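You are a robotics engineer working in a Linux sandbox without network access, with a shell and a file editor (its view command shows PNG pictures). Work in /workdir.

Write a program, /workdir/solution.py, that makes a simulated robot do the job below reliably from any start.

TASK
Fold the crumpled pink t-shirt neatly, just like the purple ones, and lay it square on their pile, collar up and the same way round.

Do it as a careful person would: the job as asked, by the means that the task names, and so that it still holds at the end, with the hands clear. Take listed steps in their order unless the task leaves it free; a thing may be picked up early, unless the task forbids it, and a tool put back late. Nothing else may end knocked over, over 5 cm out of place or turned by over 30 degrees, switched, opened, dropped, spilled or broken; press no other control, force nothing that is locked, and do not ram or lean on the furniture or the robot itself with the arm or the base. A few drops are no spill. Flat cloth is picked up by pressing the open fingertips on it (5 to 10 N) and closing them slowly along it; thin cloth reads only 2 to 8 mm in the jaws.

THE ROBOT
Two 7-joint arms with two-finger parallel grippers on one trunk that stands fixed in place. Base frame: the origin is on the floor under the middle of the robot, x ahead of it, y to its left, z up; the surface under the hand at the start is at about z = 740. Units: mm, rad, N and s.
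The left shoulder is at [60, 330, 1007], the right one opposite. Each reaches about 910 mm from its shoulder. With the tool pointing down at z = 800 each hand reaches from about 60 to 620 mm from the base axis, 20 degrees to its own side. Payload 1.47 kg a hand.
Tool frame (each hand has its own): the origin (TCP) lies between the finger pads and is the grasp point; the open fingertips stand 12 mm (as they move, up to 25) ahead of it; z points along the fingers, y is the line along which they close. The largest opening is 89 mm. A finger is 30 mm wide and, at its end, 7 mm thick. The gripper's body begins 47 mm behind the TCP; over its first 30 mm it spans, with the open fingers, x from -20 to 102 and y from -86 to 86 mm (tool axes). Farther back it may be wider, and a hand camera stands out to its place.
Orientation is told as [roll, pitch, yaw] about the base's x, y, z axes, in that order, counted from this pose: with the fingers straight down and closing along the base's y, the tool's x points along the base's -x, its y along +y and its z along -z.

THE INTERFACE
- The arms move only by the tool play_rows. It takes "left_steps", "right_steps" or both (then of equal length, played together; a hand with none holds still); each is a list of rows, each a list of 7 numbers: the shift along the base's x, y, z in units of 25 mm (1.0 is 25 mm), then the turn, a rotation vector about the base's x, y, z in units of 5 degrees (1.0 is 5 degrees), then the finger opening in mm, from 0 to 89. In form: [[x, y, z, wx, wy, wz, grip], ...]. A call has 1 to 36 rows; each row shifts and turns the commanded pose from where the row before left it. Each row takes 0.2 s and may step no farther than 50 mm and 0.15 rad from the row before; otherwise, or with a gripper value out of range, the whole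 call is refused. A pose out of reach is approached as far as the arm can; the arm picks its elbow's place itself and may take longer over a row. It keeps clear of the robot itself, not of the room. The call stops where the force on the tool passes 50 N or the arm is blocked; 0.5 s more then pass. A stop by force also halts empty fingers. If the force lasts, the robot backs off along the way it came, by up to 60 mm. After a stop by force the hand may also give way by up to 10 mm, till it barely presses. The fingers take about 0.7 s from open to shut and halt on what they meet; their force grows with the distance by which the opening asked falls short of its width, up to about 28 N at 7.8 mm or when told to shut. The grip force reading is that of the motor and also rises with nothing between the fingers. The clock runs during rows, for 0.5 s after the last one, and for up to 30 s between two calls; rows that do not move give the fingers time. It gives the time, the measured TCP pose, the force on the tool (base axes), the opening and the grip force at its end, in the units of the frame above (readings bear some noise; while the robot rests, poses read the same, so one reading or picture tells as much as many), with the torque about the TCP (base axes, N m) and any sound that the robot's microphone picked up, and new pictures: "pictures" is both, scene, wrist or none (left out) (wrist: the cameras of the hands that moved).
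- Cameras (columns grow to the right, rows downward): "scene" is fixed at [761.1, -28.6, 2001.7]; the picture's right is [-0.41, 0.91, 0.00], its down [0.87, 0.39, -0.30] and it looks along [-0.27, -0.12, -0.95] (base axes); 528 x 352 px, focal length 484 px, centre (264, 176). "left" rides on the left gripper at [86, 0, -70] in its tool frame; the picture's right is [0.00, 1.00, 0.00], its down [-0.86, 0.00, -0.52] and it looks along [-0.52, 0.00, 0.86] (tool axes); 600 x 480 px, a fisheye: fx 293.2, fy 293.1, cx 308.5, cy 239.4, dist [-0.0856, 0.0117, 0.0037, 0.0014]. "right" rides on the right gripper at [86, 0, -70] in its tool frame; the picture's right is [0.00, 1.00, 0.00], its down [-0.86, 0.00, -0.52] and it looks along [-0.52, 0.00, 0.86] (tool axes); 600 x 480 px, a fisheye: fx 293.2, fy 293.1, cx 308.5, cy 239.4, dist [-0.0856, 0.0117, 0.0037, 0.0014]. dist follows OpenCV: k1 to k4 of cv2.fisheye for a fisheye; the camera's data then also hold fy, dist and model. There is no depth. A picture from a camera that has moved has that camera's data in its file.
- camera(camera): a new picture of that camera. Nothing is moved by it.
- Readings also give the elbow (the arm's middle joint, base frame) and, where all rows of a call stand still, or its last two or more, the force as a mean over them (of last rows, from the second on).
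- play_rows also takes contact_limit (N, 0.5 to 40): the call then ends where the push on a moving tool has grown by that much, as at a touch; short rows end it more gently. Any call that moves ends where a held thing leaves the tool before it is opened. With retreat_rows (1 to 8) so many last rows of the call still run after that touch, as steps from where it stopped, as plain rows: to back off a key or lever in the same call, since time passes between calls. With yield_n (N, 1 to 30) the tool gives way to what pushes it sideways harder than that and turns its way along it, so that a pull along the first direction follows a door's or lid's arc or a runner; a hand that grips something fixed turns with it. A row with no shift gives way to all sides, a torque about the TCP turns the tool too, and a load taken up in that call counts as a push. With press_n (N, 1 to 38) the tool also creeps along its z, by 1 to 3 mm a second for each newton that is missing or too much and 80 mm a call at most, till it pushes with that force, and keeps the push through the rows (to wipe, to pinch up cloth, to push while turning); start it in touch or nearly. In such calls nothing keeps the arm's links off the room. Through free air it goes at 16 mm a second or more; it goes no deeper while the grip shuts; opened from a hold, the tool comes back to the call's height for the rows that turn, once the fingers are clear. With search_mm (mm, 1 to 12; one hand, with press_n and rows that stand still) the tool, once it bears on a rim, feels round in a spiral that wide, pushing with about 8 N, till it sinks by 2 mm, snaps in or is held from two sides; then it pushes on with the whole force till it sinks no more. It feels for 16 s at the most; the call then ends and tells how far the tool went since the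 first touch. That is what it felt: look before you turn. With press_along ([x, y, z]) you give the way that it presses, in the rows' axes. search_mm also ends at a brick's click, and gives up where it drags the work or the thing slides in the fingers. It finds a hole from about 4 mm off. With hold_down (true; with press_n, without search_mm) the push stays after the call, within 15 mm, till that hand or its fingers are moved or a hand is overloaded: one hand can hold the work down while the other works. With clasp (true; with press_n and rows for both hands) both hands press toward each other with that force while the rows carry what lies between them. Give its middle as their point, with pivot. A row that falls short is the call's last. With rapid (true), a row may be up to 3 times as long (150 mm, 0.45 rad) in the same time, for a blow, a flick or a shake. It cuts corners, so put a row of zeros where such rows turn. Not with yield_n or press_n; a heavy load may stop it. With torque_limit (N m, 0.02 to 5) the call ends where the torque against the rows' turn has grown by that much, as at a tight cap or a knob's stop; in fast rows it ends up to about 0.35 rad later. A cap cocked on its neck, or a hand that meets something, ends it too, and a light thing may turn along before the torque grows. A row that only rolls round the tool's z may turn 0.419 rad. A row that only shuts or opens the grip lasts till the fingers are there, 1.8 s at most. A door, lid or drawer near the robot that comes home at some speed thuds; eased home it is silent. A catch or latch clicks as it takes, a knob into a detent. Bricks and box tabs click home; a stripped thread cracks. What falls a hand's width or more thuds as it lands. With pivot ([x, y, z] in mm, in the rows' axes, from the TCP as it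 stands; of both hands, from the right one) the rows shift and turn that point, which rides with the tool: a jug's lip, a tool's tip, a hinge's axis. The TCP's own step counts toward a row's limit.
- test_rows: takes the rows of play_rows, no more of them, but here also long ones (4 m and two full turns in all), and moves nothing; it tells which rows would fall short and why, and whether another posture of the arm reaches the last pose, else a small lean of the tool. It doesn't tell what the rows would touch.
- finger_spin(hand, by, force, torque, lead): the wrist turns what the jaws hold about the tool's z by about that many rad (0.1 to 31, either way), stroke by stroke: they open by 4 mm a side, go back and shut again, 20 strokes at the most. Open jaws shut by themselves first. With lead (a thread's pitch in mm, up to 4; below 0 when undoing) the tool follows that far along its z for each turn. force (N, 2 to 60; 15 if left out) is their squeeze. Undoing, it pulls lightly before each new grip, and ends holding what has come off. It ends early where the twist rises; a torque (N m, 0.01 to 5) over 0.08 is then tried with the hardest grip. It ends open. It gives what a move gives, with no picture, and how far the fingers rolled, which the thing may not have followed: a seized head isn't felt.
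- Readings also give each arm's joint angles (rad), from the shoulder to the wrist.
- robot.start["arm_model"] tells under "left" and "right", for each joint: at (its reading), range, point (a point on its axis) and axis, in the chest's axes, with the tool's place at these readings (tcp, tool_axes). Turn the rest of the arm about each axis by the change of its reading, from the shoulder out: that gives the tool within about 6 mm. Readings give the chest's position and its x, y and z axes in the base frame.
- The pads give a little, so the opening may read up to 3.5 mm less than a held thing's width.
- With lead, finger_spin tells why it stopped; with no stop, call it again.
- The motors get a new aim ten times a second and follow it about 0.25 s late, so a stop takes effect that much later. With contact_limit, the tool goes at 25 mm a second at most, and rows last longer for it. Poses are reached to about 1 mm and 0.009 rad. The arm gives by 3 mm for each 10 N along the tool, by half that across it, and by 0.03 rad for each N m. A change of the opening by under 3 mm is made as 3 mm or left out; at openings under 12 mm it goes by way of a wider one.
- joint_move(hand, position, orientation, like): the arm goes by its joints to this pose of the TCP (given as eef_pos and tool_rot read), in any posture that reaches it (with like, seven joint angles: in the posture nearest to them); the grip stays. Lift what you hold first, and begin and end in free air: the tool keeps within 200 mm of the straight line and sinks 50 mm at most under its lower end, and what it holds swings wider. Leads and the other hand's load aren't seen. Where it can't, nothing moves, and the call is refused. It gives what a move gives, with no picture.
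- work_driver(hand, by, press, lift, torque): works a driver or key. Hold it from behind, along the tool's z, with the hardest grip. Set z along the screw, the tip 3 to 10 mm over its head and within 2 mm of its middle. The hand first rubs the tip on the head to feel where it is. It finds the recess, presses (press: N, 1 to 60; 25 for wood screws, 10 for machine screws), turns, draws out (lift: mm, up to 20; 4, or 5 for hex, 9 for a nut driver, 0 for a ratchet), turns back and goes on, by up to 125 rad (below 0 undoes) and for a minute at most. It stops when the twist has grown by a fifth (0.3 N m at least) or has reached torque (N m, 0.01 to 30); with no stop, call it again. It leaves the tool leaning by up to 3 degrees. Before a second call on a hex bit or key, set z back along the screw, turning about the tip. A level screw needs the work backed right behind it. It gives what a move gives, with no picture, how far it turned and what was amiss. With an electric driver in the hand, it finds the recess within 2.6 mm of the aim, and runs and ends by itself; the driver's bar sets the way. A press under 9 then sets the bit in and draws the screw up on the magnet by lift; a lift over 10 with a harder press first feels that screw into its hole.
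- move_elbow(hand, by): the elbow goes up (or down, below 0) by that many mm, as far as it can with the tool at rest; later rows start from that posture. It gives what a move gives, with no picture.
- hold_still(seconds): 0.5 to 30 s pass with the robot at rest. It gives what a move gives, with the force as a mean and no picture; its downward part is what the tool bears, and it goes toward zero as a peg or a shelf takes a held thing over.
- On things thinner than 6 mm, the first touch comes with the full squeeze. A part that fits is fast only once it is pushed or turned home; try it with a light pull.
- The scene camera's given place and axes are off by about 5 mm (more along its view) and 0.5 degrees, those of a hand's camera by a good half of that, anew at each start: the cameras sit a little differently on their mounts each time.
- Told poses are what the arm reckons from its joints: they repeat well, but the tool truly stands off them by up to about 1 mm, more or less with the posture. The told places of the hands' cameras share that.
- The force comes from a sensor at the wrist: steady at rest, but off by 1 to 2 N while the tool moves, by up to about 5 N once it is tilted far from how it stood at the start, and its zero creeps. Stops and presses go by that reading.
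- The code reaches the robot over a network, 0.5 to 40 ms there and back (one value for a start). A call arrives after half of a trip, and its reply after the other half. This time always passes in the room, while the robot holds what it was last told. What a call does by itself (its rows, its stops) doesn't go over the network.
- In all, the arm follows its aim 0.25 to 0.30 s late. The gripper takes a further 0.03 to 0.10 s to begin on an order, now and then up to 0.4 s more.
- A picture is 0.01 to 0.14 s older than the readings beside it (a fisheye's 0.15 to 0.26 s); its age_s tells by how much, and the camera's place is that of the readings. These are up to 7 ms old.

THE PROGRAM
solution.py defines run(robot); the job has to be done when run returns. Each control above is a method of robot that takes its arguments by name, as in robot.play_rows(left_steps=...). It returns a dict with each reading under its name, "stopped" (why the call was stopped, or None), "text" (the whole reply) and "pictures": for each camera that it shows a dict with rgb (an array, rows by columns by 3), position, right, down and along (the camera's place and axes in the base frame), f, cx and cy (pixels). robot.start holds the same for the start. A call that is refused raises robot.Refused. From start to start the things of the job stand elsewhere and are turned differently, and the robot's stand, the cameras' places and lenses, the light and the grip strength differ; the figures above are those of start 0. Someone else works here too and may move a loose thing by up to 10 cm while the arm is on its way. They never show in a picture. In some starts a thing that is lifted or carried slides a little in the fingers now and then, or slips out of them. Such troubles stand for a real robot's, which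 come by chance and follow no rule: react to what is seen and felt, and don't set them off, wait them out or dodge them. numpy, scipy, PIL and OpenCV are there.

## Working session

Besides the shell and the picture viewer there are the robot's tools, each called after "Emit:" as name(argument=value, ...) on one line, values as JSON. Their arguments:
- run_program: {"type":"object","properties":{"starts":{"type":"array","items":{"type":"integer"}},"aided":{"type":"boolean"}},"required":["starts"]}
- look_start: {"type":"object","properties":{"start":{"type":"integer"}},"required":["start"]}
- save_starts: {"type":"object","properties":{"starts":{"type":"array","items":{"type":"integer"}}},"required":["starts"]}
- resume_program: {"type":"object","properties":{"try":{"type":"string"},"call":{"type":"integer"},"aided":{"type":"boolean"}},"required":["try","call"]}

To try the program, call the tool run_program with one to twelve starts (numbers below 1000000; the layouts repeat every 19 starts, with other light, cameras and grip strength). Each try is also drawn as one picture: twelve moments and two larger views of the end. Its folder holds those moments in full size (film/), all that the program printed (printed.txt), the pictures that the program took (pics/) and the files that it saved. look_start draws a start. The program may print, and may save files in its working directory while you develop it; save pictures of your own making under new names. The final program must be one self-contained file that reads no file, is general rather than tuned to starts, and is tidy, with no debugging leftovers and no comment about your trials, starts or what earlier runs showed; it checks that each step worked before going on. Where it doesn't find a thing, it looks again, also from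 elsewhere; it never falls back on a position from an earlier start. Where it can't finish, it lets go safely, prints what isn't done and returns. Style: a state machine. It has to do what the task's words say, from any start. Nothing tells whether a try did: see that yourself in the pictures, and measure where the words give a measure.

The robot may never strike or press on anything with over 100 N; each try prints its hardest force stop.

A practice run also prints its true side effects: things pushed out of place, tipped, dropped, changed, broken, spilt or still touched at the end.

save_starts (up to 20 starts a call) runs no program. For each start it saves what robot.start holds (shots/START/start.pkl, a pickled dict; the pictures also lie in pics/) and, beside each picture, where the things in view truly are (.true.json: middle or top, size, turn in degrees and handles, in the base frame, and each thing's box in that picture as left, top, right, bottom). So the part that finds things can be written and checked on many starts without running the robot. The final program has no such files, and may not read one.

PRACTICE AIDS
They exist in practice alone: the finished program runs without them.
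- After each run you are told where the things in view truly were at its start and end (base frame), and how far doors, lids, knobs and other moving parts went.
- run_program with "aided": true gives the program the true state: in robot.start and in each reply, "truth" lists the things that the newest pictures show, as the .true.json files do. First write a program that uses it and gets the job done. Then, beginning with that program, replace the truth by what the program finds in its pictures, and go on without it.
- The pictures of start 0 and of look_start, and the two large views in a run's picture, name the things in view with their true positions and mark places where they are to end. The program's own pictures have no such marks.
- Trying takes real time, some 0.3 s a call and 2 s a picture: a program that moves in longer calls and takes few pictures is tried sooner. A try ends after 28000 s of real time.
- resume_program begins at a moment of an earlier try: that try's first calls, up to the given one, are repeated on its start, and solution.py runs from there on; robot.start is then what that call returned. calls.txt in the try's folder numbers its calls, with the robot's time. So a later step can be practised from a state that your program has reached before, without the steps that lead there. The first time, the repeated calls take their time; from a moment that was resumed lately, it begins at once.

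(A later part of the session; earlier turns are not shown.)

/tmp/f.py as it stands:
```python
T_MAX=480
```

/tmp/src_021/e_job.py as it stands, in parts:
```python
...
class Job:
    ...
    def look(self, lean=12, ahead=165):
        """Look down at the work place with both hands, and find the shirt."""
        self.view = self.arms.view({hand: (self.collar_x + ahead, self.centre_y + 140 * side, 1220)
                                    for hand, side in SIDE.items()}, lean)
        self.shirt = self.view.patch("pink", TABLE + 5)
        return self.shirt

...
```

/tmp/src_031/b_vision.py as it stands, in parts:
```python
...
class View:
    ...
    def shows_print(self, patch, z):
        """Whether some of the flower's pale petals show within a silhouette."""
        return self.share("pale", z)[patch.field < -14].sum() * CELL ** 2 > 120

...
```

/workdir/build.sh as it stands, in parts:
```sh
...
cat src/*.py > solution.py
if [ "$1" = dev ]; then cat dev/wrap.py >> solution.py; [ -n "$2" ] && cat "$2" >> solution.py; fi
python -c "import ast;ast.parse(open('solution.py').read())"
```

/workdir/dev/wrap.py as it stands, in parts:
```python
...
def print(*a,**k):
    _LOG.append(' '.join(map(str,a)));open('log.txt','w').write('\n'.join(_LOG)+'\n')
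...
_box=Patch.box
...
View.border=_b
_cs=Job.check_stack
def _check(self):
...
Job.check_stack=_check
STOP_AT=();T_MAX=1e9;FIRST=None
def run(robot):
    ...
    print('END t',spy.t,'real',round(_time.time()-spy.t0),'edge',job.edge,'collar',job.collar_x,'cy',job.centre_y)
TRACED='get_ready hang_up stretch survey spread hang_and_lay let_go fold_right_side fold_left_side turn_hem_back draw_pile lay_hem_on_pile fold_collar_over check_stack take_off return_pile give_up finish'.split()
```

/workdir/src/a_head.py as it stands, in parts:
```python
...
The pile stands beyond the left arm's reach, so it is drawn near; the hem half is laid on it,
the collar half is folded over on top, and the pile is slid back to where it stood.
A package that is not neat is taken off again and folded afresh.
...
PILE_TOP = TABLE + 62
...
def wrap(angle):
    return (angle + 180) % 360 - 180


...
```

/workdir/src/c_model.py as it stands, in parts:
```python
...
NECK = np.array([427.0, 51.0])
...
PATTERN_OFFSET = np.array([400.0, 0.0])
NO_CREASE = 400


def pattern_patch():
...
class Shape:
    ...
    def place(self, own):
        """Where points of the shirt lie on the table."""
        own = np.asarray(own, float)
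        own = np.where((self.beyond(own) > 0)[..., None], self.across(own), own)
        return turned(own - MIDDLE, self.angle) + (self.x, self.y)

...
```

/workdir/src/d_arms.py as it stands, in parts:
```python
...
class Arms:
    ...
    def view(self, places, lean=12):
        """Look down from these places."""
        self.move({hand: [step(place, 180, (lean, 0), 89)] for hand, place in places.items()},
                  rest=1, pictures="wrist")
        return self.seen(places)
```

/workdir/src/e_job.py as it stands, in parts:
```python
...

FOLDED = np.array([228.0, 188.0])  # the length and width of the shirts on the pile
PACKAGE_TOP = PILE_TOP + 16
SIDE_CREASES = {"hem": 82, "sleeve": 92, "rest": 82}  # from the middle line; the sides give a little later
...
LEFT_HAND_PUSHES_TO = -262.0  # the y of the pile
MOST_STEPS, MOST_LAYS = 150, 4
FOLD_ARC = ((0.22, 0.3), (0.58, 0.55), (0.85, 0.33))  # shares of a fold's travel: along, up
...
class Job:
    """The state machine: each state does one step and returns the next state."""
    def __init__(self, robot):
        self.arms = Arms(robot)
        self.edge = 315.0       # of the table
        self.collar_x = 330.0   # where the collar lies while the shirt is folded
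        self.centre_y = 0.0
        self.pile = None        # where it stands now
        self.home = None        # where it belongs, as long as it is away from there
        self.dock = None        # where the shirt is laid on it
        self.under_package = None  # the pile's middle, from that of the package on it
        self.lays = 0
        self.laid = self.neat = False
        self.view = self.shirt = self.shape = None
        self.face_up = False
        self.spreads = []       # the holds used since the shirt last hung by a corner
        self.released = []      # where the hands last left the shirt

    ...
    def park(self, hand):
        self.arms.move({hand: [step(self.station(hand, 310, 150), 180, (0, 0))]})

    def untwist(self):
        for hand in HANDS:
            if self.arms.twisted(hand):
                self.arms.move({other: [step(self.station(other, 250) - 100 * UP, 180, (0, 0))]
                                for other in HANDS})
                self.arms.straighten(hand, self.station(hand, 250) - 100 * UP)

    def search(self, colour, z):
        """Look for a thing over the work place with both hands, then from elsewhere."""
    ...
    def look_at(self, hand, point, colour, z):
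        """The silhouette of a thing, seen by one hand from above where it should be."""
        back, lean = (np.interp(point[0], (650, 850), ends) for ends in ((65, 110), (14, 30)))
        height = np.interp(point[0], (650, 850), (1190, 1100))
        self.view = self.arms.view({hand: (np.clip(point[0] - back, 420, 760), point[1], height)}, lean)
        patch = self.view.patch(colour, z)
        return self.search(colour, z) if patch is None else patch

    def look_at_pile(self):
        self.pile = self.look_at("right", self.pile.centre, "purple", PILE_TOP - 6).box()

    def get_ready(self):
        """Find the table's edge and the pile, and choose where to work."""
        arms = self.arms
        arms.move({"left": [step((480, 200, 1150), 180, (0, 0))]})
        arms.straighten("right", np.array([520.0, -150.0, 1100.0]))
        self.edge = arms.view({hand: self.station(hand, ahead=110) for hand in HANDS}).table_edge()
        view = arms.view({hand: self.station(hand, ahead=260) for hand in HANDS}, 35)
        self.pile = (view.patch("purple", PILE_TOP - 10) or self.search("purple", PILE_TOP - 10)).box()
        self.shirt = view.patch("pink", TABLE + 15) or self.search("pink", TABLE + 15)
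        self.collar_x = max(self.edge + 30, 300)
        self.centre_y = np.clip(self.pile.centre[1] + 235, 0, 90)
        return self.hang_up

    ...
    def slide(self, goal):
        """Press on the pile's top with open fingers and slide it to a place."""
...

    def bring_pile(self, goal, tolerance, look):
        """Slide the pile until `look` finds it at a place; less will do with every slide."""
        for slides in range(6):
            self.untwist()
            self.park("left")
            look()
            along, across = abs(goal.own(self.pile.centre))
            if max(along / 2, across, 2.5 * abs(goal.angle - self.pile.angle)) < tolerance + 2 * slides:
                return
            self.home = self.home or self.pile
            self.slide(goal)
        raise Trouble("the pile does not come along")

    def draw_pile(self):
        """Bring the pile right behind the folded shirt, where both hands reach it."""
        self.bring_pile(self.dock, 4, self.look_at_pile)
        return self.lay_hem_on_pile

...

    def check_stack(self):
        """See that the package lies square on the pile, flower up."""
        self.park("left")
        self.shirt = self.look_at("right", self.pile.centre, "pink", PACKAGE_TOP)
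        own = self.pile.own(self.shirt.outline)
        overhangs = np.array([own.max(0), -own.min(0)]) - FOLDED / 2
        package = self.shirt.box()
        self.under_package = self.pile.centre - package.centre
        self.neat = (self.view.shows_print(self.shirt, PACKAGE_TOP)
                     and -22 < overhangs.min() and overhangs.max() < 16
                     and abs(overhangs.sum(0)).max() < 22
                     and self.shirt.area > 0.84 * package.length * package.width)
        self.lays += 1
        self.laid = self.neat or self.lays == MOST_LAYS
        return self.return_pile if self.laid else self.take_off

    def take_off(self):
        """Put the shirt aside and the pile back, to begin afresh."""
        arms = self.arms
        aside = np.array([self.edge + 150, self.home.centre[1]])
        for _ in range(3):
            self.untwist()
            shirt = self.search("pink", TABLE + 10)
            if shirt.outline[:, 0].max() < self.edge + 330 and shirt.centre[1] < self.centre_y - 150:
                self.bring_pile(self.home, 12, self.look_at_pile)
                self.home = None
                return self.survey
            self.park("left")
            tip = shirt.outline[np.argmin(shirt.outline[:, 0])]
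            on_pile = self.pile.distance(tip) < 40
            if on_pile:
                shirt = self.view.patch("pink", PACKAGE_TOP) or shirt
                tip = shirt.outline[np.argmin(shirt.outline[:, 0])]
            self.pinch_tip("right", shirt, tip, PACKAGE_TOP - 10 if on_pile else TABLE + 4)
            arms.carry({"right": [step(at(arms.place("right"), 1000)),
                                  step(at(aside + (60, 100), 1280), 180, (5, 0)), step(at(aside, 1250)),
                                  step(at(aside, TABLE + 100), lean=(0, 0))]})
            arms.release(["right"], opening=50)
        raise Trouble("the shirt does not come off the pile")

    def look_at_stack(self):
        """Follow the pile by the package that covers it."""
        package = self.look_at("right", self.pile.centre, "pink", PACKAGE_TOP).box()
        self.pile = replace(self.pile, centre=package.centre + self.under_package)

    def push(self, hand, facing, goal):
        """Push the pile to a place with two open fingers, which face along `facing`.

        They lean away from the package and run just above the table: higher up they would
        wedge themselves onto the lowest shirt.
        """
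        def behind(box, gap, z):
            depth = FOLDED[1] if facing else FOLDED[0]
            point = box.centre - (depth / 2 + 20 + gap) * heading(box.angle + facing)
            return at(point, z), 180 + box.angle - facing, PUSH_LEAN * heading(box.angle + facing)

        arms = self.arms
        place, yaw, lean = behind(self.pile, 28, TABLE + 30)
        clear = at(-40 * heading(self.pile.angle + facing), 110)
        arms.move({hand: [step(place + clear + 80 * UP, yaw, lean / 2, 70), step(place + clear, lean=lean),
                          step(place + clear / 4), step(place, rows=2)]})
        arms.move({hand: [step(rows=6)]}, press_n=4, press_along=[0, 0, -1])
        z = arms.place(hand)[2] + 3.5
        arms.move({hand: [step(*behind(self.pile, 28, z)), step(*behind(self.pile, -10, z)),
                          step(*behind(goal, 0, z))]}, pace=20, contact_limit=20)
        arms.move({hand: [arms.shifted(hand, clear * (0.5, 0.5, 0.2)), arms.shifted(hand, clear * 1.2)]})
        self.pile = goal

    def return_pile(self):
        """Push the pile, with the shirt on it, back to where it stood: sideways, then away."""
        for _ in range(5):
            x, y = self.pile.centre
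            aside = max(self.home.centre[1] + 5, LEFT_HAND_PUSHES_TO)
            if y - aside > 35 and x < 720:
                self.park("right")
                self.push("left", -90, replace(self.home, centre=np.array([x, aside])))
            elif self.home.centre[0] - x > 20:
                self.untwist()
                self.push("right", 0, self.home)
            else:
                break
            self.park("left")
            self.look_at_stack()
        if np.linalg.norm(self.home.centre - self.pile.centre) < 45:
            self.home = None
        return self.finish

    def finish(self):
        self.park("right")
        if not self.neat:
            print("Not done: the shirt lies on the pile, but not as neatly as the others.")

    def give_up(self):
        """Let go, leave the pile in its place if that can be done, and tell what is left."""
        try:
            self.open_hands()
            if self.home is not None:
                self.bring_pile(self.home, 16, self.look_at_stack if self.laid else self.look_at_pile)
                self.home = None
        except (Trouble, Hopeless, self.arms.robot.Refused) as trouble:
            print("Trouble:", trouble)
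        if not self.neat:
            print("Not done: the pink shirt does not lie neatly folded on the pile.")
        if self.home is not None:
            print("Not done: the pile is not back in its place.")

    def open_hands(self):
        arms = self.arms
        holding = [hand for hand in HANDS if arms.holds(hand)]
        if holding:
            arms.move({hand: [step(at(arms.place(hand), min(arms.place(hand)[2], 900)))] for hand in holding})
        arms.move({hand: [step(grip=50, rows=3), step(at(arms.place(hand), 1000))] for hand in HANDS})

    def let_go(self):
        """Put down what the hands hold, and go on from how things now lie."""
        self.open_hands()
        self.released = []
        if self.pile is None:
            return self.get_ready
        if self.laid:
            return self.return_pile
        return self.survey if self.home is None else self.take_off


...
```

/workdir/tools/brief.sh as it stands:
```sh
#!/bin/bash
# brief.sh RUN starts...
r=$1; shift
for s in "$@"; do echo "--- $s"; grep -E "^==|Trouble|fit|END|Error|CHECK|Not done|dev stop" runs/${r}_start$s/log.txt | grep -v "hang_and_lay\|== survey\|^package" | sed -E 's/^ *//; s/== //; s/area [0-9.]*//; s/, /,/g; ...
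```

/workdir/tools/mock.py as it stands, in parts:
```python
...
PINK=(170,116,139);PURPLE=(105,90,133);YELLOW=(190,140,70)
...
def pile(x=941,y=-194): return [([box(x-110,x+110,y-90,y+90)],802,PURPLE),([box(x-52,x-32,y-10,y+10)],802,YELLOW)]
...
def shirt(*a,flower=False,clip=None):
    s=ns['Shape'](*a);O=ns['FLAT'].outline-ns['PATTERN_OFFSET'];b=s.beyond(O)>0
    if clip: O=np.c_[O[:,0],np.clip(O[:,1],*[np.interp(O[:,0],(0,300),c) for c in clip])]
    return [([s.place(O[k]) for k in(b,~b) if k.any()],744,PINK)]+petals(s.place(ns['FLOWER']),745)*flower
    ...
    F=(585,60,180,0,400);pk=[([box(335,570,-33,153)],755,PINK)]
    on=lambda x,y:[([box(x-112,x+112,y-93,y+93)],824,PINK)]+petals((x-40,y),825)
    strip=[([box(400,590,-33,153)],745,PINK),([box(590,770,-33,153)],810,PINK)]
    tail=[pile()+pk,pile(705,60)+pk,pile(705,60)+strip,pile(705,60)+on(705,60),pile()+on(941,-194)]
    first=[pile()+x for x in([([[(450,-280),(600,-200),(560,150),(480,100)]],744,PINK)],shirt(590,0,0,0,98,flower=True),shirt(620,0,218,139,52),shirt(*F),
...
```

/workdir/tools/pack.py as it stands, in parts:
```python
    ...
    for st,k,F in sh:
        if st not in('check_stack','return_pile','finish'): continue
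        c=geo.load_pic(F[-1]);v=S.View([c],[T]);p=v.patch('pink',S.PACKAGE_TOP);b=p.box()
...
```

View /workdir/view/m.png

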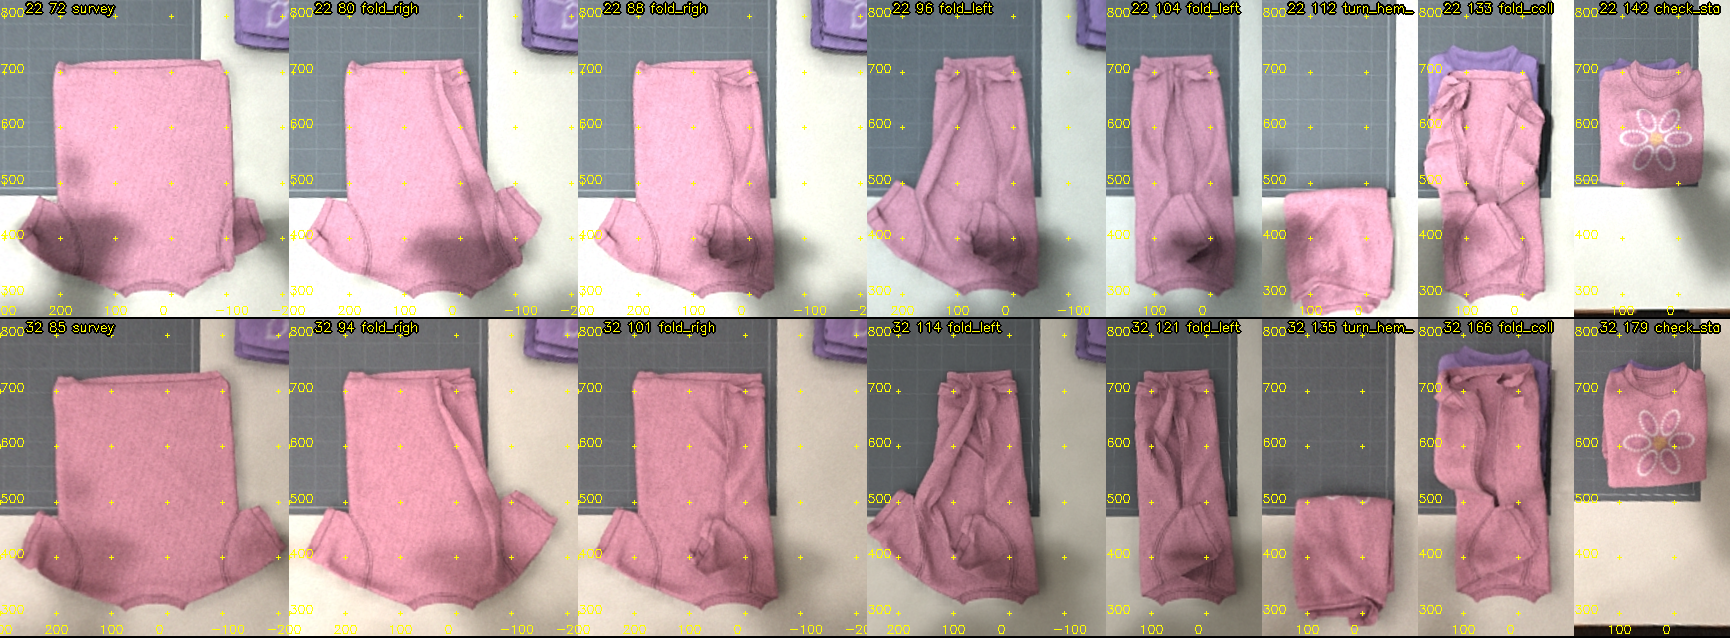

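```bash
cd /workdir && for s in 22 32; do echo == $s; sed -n '/== fold_right_side/,/== return_pile/p' runs/031_start$s/log.txt | grep -E "^==|    T " | sed -E 's/\.0//g; s/, /,/g' | cut -c1-260 | uniq; done
```

```text
== 22
== fold_right_side
    T [[716,198,748],[714,-84,742],[399,-155,741],[399,265,758]] neck [302,29,742] open 0.94 top 765 corners [[388,263,749],[400,-175,748],[724,-90,743],[716,198,748]]
    T [[721,194,748],[704,36,752],[429,-140,743],[396,267,756]] neck [304,29,742] open 0.81 top 768 corners [[291,-26,742],[730,-9,742],[721,194,748],[407,280,742]]
    T [[721,194,748],[694,49,762],[394,71,754],[396,267,756]] neck [304,30,742] open 0.71 top 771 corners [[387,263,747],[311,-51,746],[729,-9,742],[715,201,748]]
== fold_left_side
    T [[721,194,748],[694,49,762],[394,71,754],[396,267,756]] neck [304,30,742] open 0.71 top 771 corners [[387,263,747],[311,-51,746],[729,-9,742],[715,201,748]]
    T [[715,87,754],[700,51,758],[398,71,754],[431,258,754]] neck [307,32,742] open 0.6 top 771 corners [[373,212,747],[313,-49,746],[732,-4,742],[726,124,742]]
    T [[711,77,761],[700,50,758],[400,71,752],[399,-5,761]] neck [308,35,742] open 0.49 top 771 corners [[319,131,748],[312,-45,747],[732,-5,742],[727,124,742]]
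== turn_hem_back
    T [[711,77,761],[700,50,758],[400,71,752],[399,-5,761]] neck [308,35,742] open 0.49 top 771 corners [[319,131,748],[312,-45,747],[732,-5,742],[727,124,742]]
    T [[276,85,742],[300,-24,744],[399,74,751],[393,-3,754]] neck [308,36,742] open 0.27 top 788 corners [[265,98,749],[300,-43,769],[493,-36,749],[480,137,757]]
== draw_pile
    T [[276,85,742],[300,-24,744],[399,74,751],[393,-3,754]] neck [308,36,742] open 0.27 top 788 corners [[265,98,749],[300,-43,769],[493,-36,749],[480,137,757]]
== lay_hem_on_pile
    T [[276,85,742],[300,-24,744],[399,74,751],[393,-3,754]] neck [308,36,742] open 0.27 top 788 corners [[265,98,749],[300,-43,769],[493,-36,749],[480,137,757]]
== fold_collar_over
    T [[659,94,820],[643,-24,817],[390,78,751],[385,-1,755]] neck [298,39,742] open 0.46 top 830 corners [[307,137,746],[305,-42,743],[683,-18,820],[687,104,810]]
== check_stack
    T [[663,92,810],[646,-23,812],[593,7,815],[582,81,814]] neck [711,27,804] open 0.28 top 846 corners [[506,136,820],[503,-35,810],[710,-41,810],[709,132,812]]
== return_pile
== 32
== fold_right_side
    T [[725,203,742],[728,-84,748],[413,-203,745],[391,268,742]] neck [316,27,742] open 0.97 top 758 corners [[391,269,750],[423,-212,745],[719,-105,751],[725,203,742]]
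    T [[731,197,742],[720,31,760],[460,-174,748],[398,270,749]] neck [316,26,742] open 0.84 top 770 corners [[305,-28,742],[742,-21,745],[734,193,751],[407,277,749]]
    T [[731,197,742],[712,37,761],[392,88,761],[398,270,749]] neck [316,26,742] open 0.7 top 767 corners [[398,270,749],[325,-54,744],[732,-25,747],[731,197,742]]
== fold_left_side
    T [[731,197,742],[712,37,761],[392,88,761],[398,270,749]] neck [316,26,742] open 0.7 top 767 corners [[398,270,749],[325,-54,744],[732,-25,747],[731,197,742]]
    T [[734,203,742],[715,48,761],[394,90,761],[397,270,748]] neck [319,26,742] open 0.71 top 767 corners [[397,270,748],[328,-53,744],[737,-13,746],[734,203,742]]
    T [[722,79,755],[717,54,751],[401,92,762],[448,255,751]] neck [327,31,742] open 0.56 top 773 corners [[380,190,749],[335,-49,744],[742,-1,744],[737,114,746]]
    T [[722,79,759],[717,53,750],[398,86,760],[414,-19,763]] neck [327,31,742] open 0.44 top 775 corners [[332,118,747],[334,-49,744],[742,-1,744],[737,115,746]]
== turn_hem_back
    T [[722,79,759],[717,53,750],[398,86,760],[414,-19,763]] neck [327,31,742] open 0.44 top 775 corners [[332,118,747],[334,-49,744],[742,-1,744],[737,115,746]]
    T [[733,78,747],[727,49,751],[403,85,760],[420,-21,762]] neck [330,30,742] open 0.44 top 771 corners [[335,116,748],[339,-50,744],[745,7,748],[720,128,742]]
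    T [[303,77,742],[276,16,746],[407,79,758],[413,-29,756]] neck [335,27,742] open 0.26 top 787 corners [[288,89,751],[290,-23,767],[498,-54,752],[505,106,770]]
== draw_pile
    T [[303,77,742],[276,16,746],[407,79,758],[413,-29,756]] neck [335,27,742] open 0.26 top 787 corners [[288,89,751],[290,-23,767],[498,-54,752],[505,106,770]]
== lay_hem_on_pile
    T [[303,77,742],[276,16,746],[407,79,758],[413,-29,756]] neck [335,27,742] open 0.26 top 787 corners [[288,89,751],[290,-23,767],[498,-54,752],[505,106,770]]
== fold_collar_over
    T [[678,92,830],[684,15,826],[404,79,758],[415,-29,757]] neck [329,26,742] open 0.44 top 842 corners [[338,114,747],[338,-56,752],[719,-29,825],[708,110,822]]
    T [[677,92,830],[684,16,825],[400,83,758],[407,-24,757]] neck [324,30,742] open 0.44 top 842 corners [[312,84,742],[334,-58,748],[722,-24,816],[708,109,822]]
== check_stack
    T [[691,89,819],[700,19,818],[658,77,825],[587,131,815]] neck [738,35,804] open 0.26 top 844 corners [[532,121,811],[545,-52,808],[733,-48,812],[734,118,815]]
== return_pile
```

```bash
cd /workdir && cp -r src /tmp/src_035 && python - <<'EOF'
import re
p='src/e_job.py';s=open(p).read()
def rep(a,b):
    global s
    assert s.count(a)==1,(s.count(a),a)
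    s=s.replace(a,b)
def between(a,b,new):
    global s
    i=s.index(a);j=s.index(b,i)
    s=s[:i]+new+s[j:]
rep('''FOLDED = np.array([228.0, 188.0])  # the length and width of the shirts on the pile
''','')
rep("MOST_STEPS, MOST_LAYS = 150, 4","MOST_STEPS, MOST_LAYS, MOST_PUSHES = 200, 5, 6")
rep('''        self.lays = 0
        self.laid = self.neat = False
''','''        self.lays = self.pushes = 0
        self.laid = self.neat = False
''')
between('    def check_stack(self):','    def take_off(self):','''    def look_at_package(self):
        """Look at the shirt on the pile and tell how far it is from a neat package."""
        self.park("left")
        self.shirt = self.look_at("right", self.pile.centre, "pink", PACKAGE_TOP)
        return misshape(self.shirt) if self.view.shows_print(self.shirt, PACKAGE_TOP) else np.inf

    def check_stack(self):
        """See that the package is neat and lies square on the pile; less will do with every lay."""
        flaw = self.look_at_package()
        own = self.pile.own(self.shirt.outline)
        overhang = abs(np.array([own.max(0), -own.min(0)]) - FOLDED / 2).max()
        self.under_package = self.pile.centre - self.shirt.box().centre
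        self.lays, self.pushes = self.lays + 1, 0
        self.neat = max(flaw, overhang) < 17 + 2 * self.lays
        self.laid = self.neat or self.lays == MOST_LAYS
        return self.return_pile if self.laid else self.take_off

''')
rep('''        arms = self.arms
        aside = np.array([self.edge + 150, self.home.centre[1]])
''','''        arms, self.laid = self.arms, False
        aside = np.array([self.edge + 150, self.home.centre[1]])
''')
between('    def look_at_stack(self):','    def push(self','')
between('    def return_pile(self):','    def open_hands(self):','''    def return_pile(self):
        """Push the pile, with the shirt on it, toward its place: sideways first, then away."""
        x, y = self.pile.centre
        aside = max(self.home.centre[1] + 5, LEFT_HAND_PUSHES_TO)
        self.pushes += 1
        if self.pushes > MOST_PUSHES:
            return self.finish
        if y - aside > 35 and x < 720:
            self.park("right")
            self.push("left", -90, replace(self.home, centre=np.array([x, aside])))
        elif self.home.centre[0] - x > 20:
            self.untwist()
            self.push("right", 0, self.home)
        else:
            return self.finish
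        return self.follow_pile

    def follow_pile(self):
        """Find the pile by the package that covers it, and see that this is still neat."""
        flaw = self.look_at_package()
        self.pile = replace(self.pile, centre=self.shirt.box().centre + self.under_package)
        self.neat = self.neat and flaw < 28
        return self.return_pile if self.neat or self.lays == MOST_LAYS else self.take_off

    # ------------------------------------------------------------ ending and recovering

    def finish(self):
        self.park("right")
        self.report()

    def report(self):
        if not self.neat:
            print("Not done: the pink shirt does not lie neatly folded on the pile.")
        if self.home and np.linalg.norm(self.home.centre - self.pile.centre) > 45:
            print("Not done: the pile is not back in its place.")

    def give_up(self):
        """Let go, leave the pile in its place if that can be done, and tell what is left."""
        try:
            self.open_hands()
            if self.home and not self.laid:
                self.bring_pile(self.home, 16)
        except (Trouble, Hopeless, self.arms.robot.Refused) as trouble:
            print("Trouble:", trouble)
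        self.report()

''')
rep('''        if self.laid:
            return self.return_pile
        return self.survey''','''        if self.laid:
            return self.follow_pile
        return self.survey''')
rep('''    def bring_pile(self, goal, tolerance, look):
        """Slide the pile until `look` finds it at a place; less will do with every slide."""''','''    def bring_pile(self, goal, tolerance):
        """Slide the bare pile until it is seen at a place; less will do with every slide."""''')
rep('''            look()
''','''            self.pile = self.look_at("right", self.pile.centre, "purple", PILE_TOP - 6).box()
''')
between('    def look_at_pile(self):','    def get_ready(self):','')
rep("self.bring_pile(self.dock, 4, self.look_at_pile)","self.bring_pile(self.dock, 4)")
rep("self.bring_pile(self.home, 12, self.look_at_pile)","self.bring_pile(self.home, 12)")
open(p,'w').write(s)

p='src/c_model.py';s=open(p).read()
rep('''NO_CREASE = 400
''','''NO_CREASE = 400
FOLDED = np.array([228.0, 188.0])  # the length and width of the shirts on the pile
''')
s=s.rstrip('\n')+'''


def misshape(package):
    """The most by which a folded shirt's size, its collar's tips or its straight sides are off."""
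    box = package.box()
    along, across = box.own(package.outline).T
    tips = [across[np.argmax(np.where(side * across > 0, along, 0))] - side * NECK[1] for side in (1, -1)]
    sides = (across[(across > 0) & (abs(along) < 80)], -across[(across < 0) & (abs(along) < 80)],
             -along[(along < 0) & (abs(across) < 70)])
    bulges = [side.max() - np.median(side) for side in sides if len(side)]
    return max(*abs(FOLDED - (box.length, box.width)), *np.abs(tips), 1.6 * max(bulges))


'''
open(p,'w').write(s)
p='src/a_head.py';s=open(p).read()
rep("the pile is slid back","the pile is pushed back")
open(p,'w').write(s)
p='dev/wrap.py';s=open(p).read()
between('_cs=Job.check_stack','STOP_AT=()','''_ms=misshape
def misshape(p):
    r=_ms(p);box=_box(p);along,across=box.own(p.outline).T
    tips=[across[np.argmax(np.where(side*across>0,along,0))]-side*NECK[1] for side in(1,-1)]
    print('   MIS',round(r),'size',round(box.length),round(box.width),'tips',np.round(tips).tolist(),'fill',round(100*p.area/box.length/box.width));return r
_cs=Job.check_stack
def _check(self):
    r=_cs(self);own=self.pile.own(self.shirt.outline);b=_box(self.shirt)
    print('   CHECK far,left / near,right',np.round(np.array([own.max(0),-own.min(0)])-FOLDED/2).tolist(),'neat',self.neat);return r
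Job.check_stack=_check
''')
s=s.replace("return_pile give_up","return_pile follow_pile give_up")
open(p,'w').write(s)
EOF
sed -i "s/'check_stack','return_pile','finish'/'check_stack','return_pile','follow_pile','finish'/; s/if hasattr(S,'flaws'): .*/print('    misshape',round(S.misshape(p)))/" tools/pack.py
sed -i 's/CHECK|Not done/CHECK|MIS|Not done/' tools/brief.sh
./build.sh dev && python tools/pack.py 031s22,031s37,030s14,035s22,031s32,031s34 | grep -A1 ^0 | cut -c1-40; python tools/mock.py back | grep -v "^#" | tail -40
```

```text
031s22 142 0.0 228 188 fill 0.908 [87, 9
    misshape 20
031s22 145 0.0 228 190 fill 0.906 [87, 9
    misshape 21
031s22 152 -4.0 231 193 fill 0.866 [89, 
    misshape 17
031s37 214 0.0 196 196 fill 0.928 [73, 8
    misshape 50
030s14 151 -4.5 223 186 fill 0.891 [84, 
    misshape 11
030s14 153 -4.0 222 185 fill 0.896 [78, 
    misshape 11
030s14 160 -4.5 218 187 fill 0.881 [85, 
    misshape 10
035s22 153 -3.5 230 191 fill 0.892 [89, 
    misshape 23
035s22 160 -3.5 229 190 fill 0.895 [88, 
    misshape 23
031s32 179 2.0 222 193 fill 0.891 [75, 9
    misshape 9
031s32 181 2.0 223 192 fill 0.89 [73, 95
    misshape 7
031s32 188 0.0 222 192 fill 0.866 [22, 8
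    misshape 12
031s34 181 0.0 214 208 fill 0.877 [66, 8
    misshape 20
== turn_hem_back
   box [587.  60.] 0.0 424 186 fill 0.98
   border [796. 143.] out 32 along 5.9 shift [3.2 6.1]
   border [796. -23.] out -32 along 3.2 shift [ 1.2 -4.1]
   box [453.  60.] 0.0 236 190 fill 0.98
== draw_pile
   box [ 944. -194.] 0.0 226 186 fill 0.97
   box [705.  60.] 0.0 224 186 fill 0.98
== lay_hem_on_pile
   border [334. 145.] out 148 along 2.7 shift [-2.3  1.5]
   border [334. -25.] out -148 along 2.7 shift [-2.3 -1.5]
== fold_collar_over
   border [402. 145.] out 148 along 3.2 shift [-1.2  4.1]
   border [402. -25.] out -148 along 3.2 shift [-1.2 -4.1]
== check_stack
   box [706.  60.] 0.0 230 190 fill 0.99
   MIS 21 size 230 190 tips [17.0, 21.0] fill 99
   box [706.  60.] 0.0 230 190 fill 0.99
   CHECK far,left / near,right [[1.0, 0.0], [-1.0, 0.0]] neat False
== take_off
   border [594. 152.] out 137 along 0.6 shift [-3.7 -3.1]
Trouble: the shirt's rim is not where it was
== let_go
== take_off
Trouble: the shirt's rim is not where it was
== let_go
== take_off
Trouble: the shirt's rim is not where it was
== let_go
== take_off
Trouble: the shirt's rim is not where it was
== let_go
== take_off
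Trouble: the shirt's rim is not where it was
== let_go
dev stop
END t 158.30000000000004 real 3 edge 315.0 collar 330.0 cy 60
```

```bash
cd /workdir && python - <<'EOF'
p='src/c_model.py';s=open(p).read()
s=s.replace('''    """The most by which a folded shirt's size, its collar's tips or its straight sides are off."""''','''    """The most by which a folded shirt's size, collar tips, sides or corners are off."""''')
s=s.replace('''    return max(*abs(FOLDED - (box.length, box.width)), *np.abs(tips), 1.6 * max(bulges))''','''    gaps = 0.9 - package.area / (box.length * box.width)
    return max(*abs(FOLDED - (box.length, box.width)), *np.abs(tips), 1.6 * max(bulges), 300 * gaps)''')
open(p,'w').write(s)
p='tools/mock.py';s=open(p).read()
s=s.replace("on=lambda x,y:[([box(x-112,x+112,y-93,y+93)],824,PINK)]","on=lambda x,y:[([box(x-112,x+100,y-93,y+93)]+[box(x,x+114,y+d-3,y+d+3) for d in(-51,51)],824,PINK)]")
s=s.replace("pile(705,60)+on(705,60),pile()+on(941,-194)]","pile(705,60)+on(705,60),pile(705,-190)+on(705,-190),pile()+on(941,-194)]")
open(p,'w').write(s)
EOF
./build.sh dev && python tools/mock.py back | grep -v "^#" | tail -18; python tools/mock.py | grep -E "^==|Trouble|Error|END" | tr '\n' ' '; echo "T_MAX=560" > /tmp/f.py; ./build.sh dev /tmp/f.py; python - <<'EOF'
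import json,glob
for s in range(19):
    try:
        t=json.load(open(f'/workdir/shots/{s}/pics/000_scene.true.json'))
    except Exception as e: print(s,e);continue
    T=t if isinstance(t,list) else t.get('things',t)
    P=[x for x in T if 'purple' in x['name']]
    print(s,[round(v) for v in P[-1]['centre']][:2] if P else None,end='; ')
EOF
```

```text
   box [706.  63.] 0.0 230 192 fill 0.93
   MIS 4 size 230 192 tips [2.0, -2.0] fill 93
   box [706.  63.] 0.0 230 192 fill 0.93
== return_pile
== follow_pile
   box [706.  63.] 0.0 230 192 fill 0.93
   MIS 4 size 230 192 tips [2.0, -2.0] fill 93
   box [706.  63.] 0.0 230 192 fill 0.93
== return_pile
== follow_pile
   box [706.  63.] 0.0 230 192 fill 0.93
   MIS 4 size 230 192 tips [2.0, -2.0] fill 93
   box [706.  63.] 0.0 230 192 fill 0.93
== return_pile
== finish
Not done: the pile is not back in its place.
END t 182.8 real 3 edge 315.0 collar 330.0 cy 60

== get_ready == hang_up == stretch == hang_and_lay [700  40] -1 305  == survey == spread == hang_and_lay [786.  38.] -1 427.0  0 == survey == spread == hang_and_lay [389.  38.] 1 394.0  35 == survey == fold_right_side == fold_left_side == turn_hem_back == draw_pile == lay_hem_on_pile == fold_collar_over == check_stack == return_pile == follow_pile == return_pile == follow_pile == return_pile == follow_pile == return_pile == follow_pile == return_pile == follow_pile == return_pile == follow_pile == return_pile == finish END t 317.29999999999984 real 7 edge 316.0 collar 346.0 cy 38.0 0 None; 1 None; 2 None; 3 [850, -195]; 4 None; 5 None; 6 None; 7 None; 8 None; 9 None; 10 None; 11 None; 12 None; 13 None; 14 None; 15 None; 16 None; 17 None; 18 None; 
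```

```bash
cd /workdir && python - <<'EOF'
import glob,re,ast
L={}
for f in sorted(glob.glob('runs/*/log.txt')):
    s=int(f.split('_start')[1].split('/')[0])
    t=open(f).read()
    if '== get_ready' not in t: continue
    m=re.search(r'   box \[\s*([-0-9.]+)\s+([-0-9.]+)\s*\] ([-0-9.]+)',t)
    if m: L[s%19]=(round(float(m.group(1))),round(float(m.group(2))),m.group(3))
for k in sorted(L,key=lambda k:(round(L[k][0]/50),L[k][1])): print(k,L[k])
print([k for k in range(19) if k not in L])
EOF
```

```text
16 (839, -289, '0.0')
15 (837, -240, '0.0')
13 (837, -194, '0.0')
5 (836, -192, '0.0')
3 (834, -187, '0.0')
18 (884, -238, '0.0')
9 (886, -192, '1.5')
4 (886, -188, '0.0')
8 (887, -145, '1.0')
1 (885, -144, '1.0')
7 (881, -141, '1.0')
0 (885, -140, '0.0')
6 (890, -138, '0.0')
14 (933, -240, '0.0')
10 (929, -194, '0.0')
2 (931, -194, '0.0')
12 (934, -190, '1.0')
17 (933, -140, '0.0')
11 (933, -138, '0.0')
[]
```

Emit:
run_program(starts=[54,53,51,56,47,39,45,52,48,50,55,49], aided=true)

```text
start 54: the program ran to its end; ended at 356 s after 140 calls; force stops 0; side effects: none; picture: runs/036_start54/film.png
truly, at the start (base frame, mm): pink t-shirt middle [574.0, -363.0, 772.0], its own corners (two of the hem, then the upper outer ends) [[552.0, -407.0, 741.0], [563.0, -343.0, 741.0], [568.0, -276.0, 741.0], [604.0, -432.0, 741.0]], the middle of its top edge [577.0, -319.0, 779.0], 19% lying open
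truly, at the end (base frame, mm): pink t-shirt middle [822.0, -285.0, 816.0], its own corners (two of the hem, then the upper outer ends) [[888.0, -288.0, 814.0], [895.0, -314.0, 817.0], [816.0, -265.0, 829.0], [838.0, -292.0, 807.0]], the middle of its top edge [932.0, -311.0, 808.0], 28% lying open

start 53: the program ran to its end; ended at 571 s after 219 calls; force stops 0; side effects: none; picture: runs/036_start53/film.png
truly, at the start (base frame, mm): pink t-shirt middle [568.0, -331.0, 772.0], its own corners (two of the hem, then the upper outer ends) [[570.0, -381.0, 741.0], [549.0, -319.0, 741.0], [521.0, -258.0, 741.0], [627.0, -377.0, 741.0]], the middle of its top edge [550.0, -291.0, 779.0], 19% lying open
truly, at the end (base frame, mm): pink t-shirt middle [502.0, -3.0, 744.0], its own corners (two of the hem, then the upper outer ends) [[724.0, 153.0, 751.0], [725.0, -142.0, 742.0], [413.0, -183.0, 741.0], [438.0, 125.0, 764.0]], the middle of its top edge [302.0, -8.0, 742.0], 93% lying open

start 51: the program ran to its end; ended at 587 s after 240 calls; force stops 0; side effects: none; picture: runs/036_start51/film.png
truly, at the start (base frame, mm): pink t-shirt middle [593.0, -144.0, 772.0], its own corners (two of the hem, then the upper outer ends) [[570.0, -188.0, 741.0], [582.0, -124.0, 741.0], [589.0, -57.0, 741.0], [621.0, -213.0, 741.0]], the middle of its top edge [597.0, -100.0, 779.0], 18% lying open
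truly, at the end (base frame, mm): pink t-shirt middle [586.0, 29.0, 748.0], its own corners (two of the hem, then the upper outer ends) [[682.0, 284.0, 745.0], [543.0, 89.0, 742.0], [687.0, -169.0, 758.0], [404.0, 124.0, 747.0]], the middle of its top edge [497.0, -108.0, 743.0], 64% lying open

start 56: the program ran to its end; ended at 393 s after 148 calls; force stops 0; side effects: none; picture: runs/036_start56/film.png
truly, at the start (base frame, mm): pink t-shirt middle [623.0, -333.0, 772.0], its own corners (two of the hem, then the upper outer ends) [[598.0, -376.0, 741.0], [613.0, -313.0, 741.0], [622.0, -246.0, 741.0], [649.0, -403.0, 741.0]], the middle of its top edge [628.0, -290.0, 779.0], 19% lying open
truly, at the end (base frame, mm): pink t-shirt middle [861.0, -232.0, 819.0], its own corners (two of the hem, then the upper outer ends) [[936.0, -203.0, 815.0], [900.0, -293.0, 812.0], [878.0, -202.0, 832.0], [850.0, -151.0, 815.0]], the middle of its top edge [979.0, -250.0, 804.0], 26% lying open

start 47: the program ran to its end; ended at 330 s after 127 calls; force stops 0; side effects: none; picture: runs/036_start47/film.png
truly, at the start (base frame, mm): pink t-shirt middle [639.0, -161.0, 772.0], its own corners (two of the hem, then the upper outer ends) [[625.0, -209.0, 741.0], [625.0, -144.0, 741.0], [618.0, -77.0, 741.0], [681.0, -224.0, 741.0]], the middle of its top edge [634.0, -118.0, 779.0], 18% lying open
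truly, at the end (base frame, mm): pink t-shirt middle [882.0, -188.0, 816.0], its own corners (two of the hem, then the upper outer ends) [[944.0, -188.0, 826.0], [956.0, -227.0, 812.0], [898.0, -155.0, 835.0], [871.0, -132.0, 811.0]], the middle of its top edge [989.0, -198.0, 804.0], 27% lying open

start 39: the program ran to its end; ended at 346 s after 128 calls; force stops 0; side effects: none; picture: runs/036_start39/film.png
truly, at the start (base frame, mm): pink t-shirt middle [657.0, -220.0, 772.0], its own corners (two of the hem, then the upper outer ends) [[644.0, -269.0, 741.0], [642.0, -203.0, 741.0], [635.0, -136.0, 741.0], [699.0, -283.0, 741.0]], the middle of its top edge [651.0, -177.0, 779.0], 18% lying open
truly, at the end (base frame, mm): pink t-shirt middle [877.0, -139.0, 817.0], its own corners (two of the hem, then the upper outer ends) [[944.0, -129.0, 821.0], [924.0, -178.0, 810.0], [885.0, -170.0, 822.0], [879.0, -101.0, 811.0]], the middle of its top edge [982.0, -155.0, 805.0], 27% lying open

start 45: the program ran to its end; ended at 347 s after 134 calls; force stops 0; side effects: none; picture: runs/036_start45/film.png
truly, at the start (base frame, mm): pink t-shirt middle [630.0, -103.0, 772.0], its own corners (two of the hem, then the upper outer ends) [[628.0, -153.0, 741.0], [612.0, -89.0, 741.0], [589.0, -26.0, 741.0], [685.0, -154.0, 741.0]], the middle of its top edge [615.0, -62.0, 779.0], 18% lying open
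truly, at the end (base frame, mm): pink t-shirt middle [865.0, -139.0, 816.0], its own corners (two of the hem, then the upper outer ends) [[929.0, -136.0, 812.0], [917.0, -174.0, 811.0], [862.0, -128.0, 821.0], [854.0, -62.0, 815.0]], the middle of its top edge [973.0, -144.0, 807.0], 27% lying open

start 52: the program ran to its end; ended at 642 s after 259 calls; force stops 0; side effects: tee pile was pushed out of place; picture: runs/036_start52/film.png
truly, at the start (base frame, mm): pink t-shirt middle [671.0, -324.0, 772.0], its own corners (two of the hem, then the upper outer ends) [[665.0, -374.0, 741.0], [654.0, -309.0, 741.0], [638.0, -244.0, 741.0], [721.0, -380.0, 741.0]], the middle of its top edge [660.0, -282.0, 779.0], 18% lying open
truly, at the end (base frame, mm): pink t-shirt middle [670.0, 7.0, 819.0], its own corners (two of the hem, then the upper outer ends) [[741.0, 32.0, 821.0], [733.0, -10.0, 818.0], [610.0, -10.0, 822.0], [689.0, 37.0, 814.0]], the middle of its top edge [786.0, -29.0, 817.0], 25% lying open; folded purple t-shirt middle [693.0, 3.0, 792.0], turned -95.0 degrees; folded purple t-shirt middle [694.0, -7.0, 771.0], turned -93.0 degrees; folded purple t-shirt middle [699.0, -3.0, 750.0], turned -96.0 degrees

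start 48: the program ran to its end; ended at 375 s after 147 calls; force stops 0; side effects: none; picture: runs/036_start48/film.png
truly, at the start (base frame, mm): pink t-shirt middle [646.0, -165.0, 772.0], its own corners (two of the hem, then the upper outer ends) [[630.0, -212.0, 741.0], [633.0, -147.0, 741.0], [630.0, -79.0, 741.0], [684.0, -230.0, 741.0]], the middle of its top edge [643.0, -121.0, 779.0], 18% lying open
truly, at the end (base frame, mm): pink t-shirt middle [921.0, -185.0, 816.0], its own corners (two of the hem, then the upper outer ends) [[990.0, -131.0, 817.0], [1000.0, -208.0, 817.0], [938.0, -140.0, 821.0], [924.0, -107.0, 811.0]], the middle of its top edge [1020.0, -194.0, 814.0], 26% lying open

start 50: the program ran to its end; ended at 439 s after 169 calls; force stops 0; side effects: none; picture: runs/036_start50/film.png
truly, at the start (base frame, mm): pink t-shirt middle [649.0, -162.0, 772.0], its own corners (two of the hem, then the upper outer ends) [[634.0, -209.0, 741.0], [635.0, -144.0, 741.0], [630.0, -77.0, 741.0], [689.0, -225.0, 741.0]], the middle of its top edge [645.0, -118.0, 779.0], 18% lying open
truly, at the end (base frame, mm): pink t-shirt middle [929.0, -194.0, 817.0], its own corners (two of the hem, then the upper outer ends) [[986.0, -181.0, 821.0], [973.0, -211.0, 814.0], [924.0, -185.0, 812.0], [932.0, -158.0, 817.0]], the middle of its top edge [1045.0, -200.0, 804.0], 28% lying open

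start 55: the program ran to its end; ended at 611 s after 271 calls; force stops 0; side effects: none; picture: runs/036_start55/film.png
truly, at the start (base frame, mm): pink t-shirt middle [683.0, -121.0, 772.0], its own corners (two of the hem, then the upper outer ends) [[685.0, -171.0, 741.0], [664.0, -109.0, 741.0], [636.0, -48.0, 741.0], [742.0, -167.0, 741.0]], the middle of its top edge [665.0, -81.0, 779.0], 19% lying open
truly, at the end (base frame, mm): pink t-shirt middle [463.0, -161.0, 768.0], its own corners (two of the hem, then the upper outer ends) [[427.0, -83.0, 776.0], [428.0, -112.0, 796.0], [502.0, -141.0, 749.0], [505.0, -162.0, 741.0]], the middle of its top edge [367.0, -190.0, 744.0], 22% lying open; folded purple t-shirt middle [947.0, -124.0, 792.0], turned -76.0 degrees; folded purple t-shirt middle [953.0, -127.0, 771.0], turned -74.0 degrees; folded purple t-shirt middle [956.0, -119.0, 750.0], turned -77.0 degrees

start 49: the program ran to its end; ended at 803 s after 318 calls; force stops 0; side effects: tee pile was pushed out of place; picture: runs/036_start49/film.png
truly, at the start (base frame, mm): pink t-shirt middle [618.0, -203.0, 772.0], its own corners (two of the hem, then the upper outer ends) [[587.0, -242.0, 741.0], [611.0, -182.0, 741.0], [629.0, -117.0, 741.0], [633.0, -277.0, 741.0]], the middle of its top edge [629.0, -161.0, 779.0], 19% lying open
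truly, at the end (base frame, mm): pink t-shirt middle [920.0, -90.0, 819.0], its own corners (two of the hem, then the upper outer ends) [[955.0, -44.0, 817.0], [993.0, -58.0, 822.0], [903.0, -90.0, 815.0], [847.0, -15.0, 798.0]], the middle of its top edge [1013.0, -38.0, 804.0], 27% lying open
```

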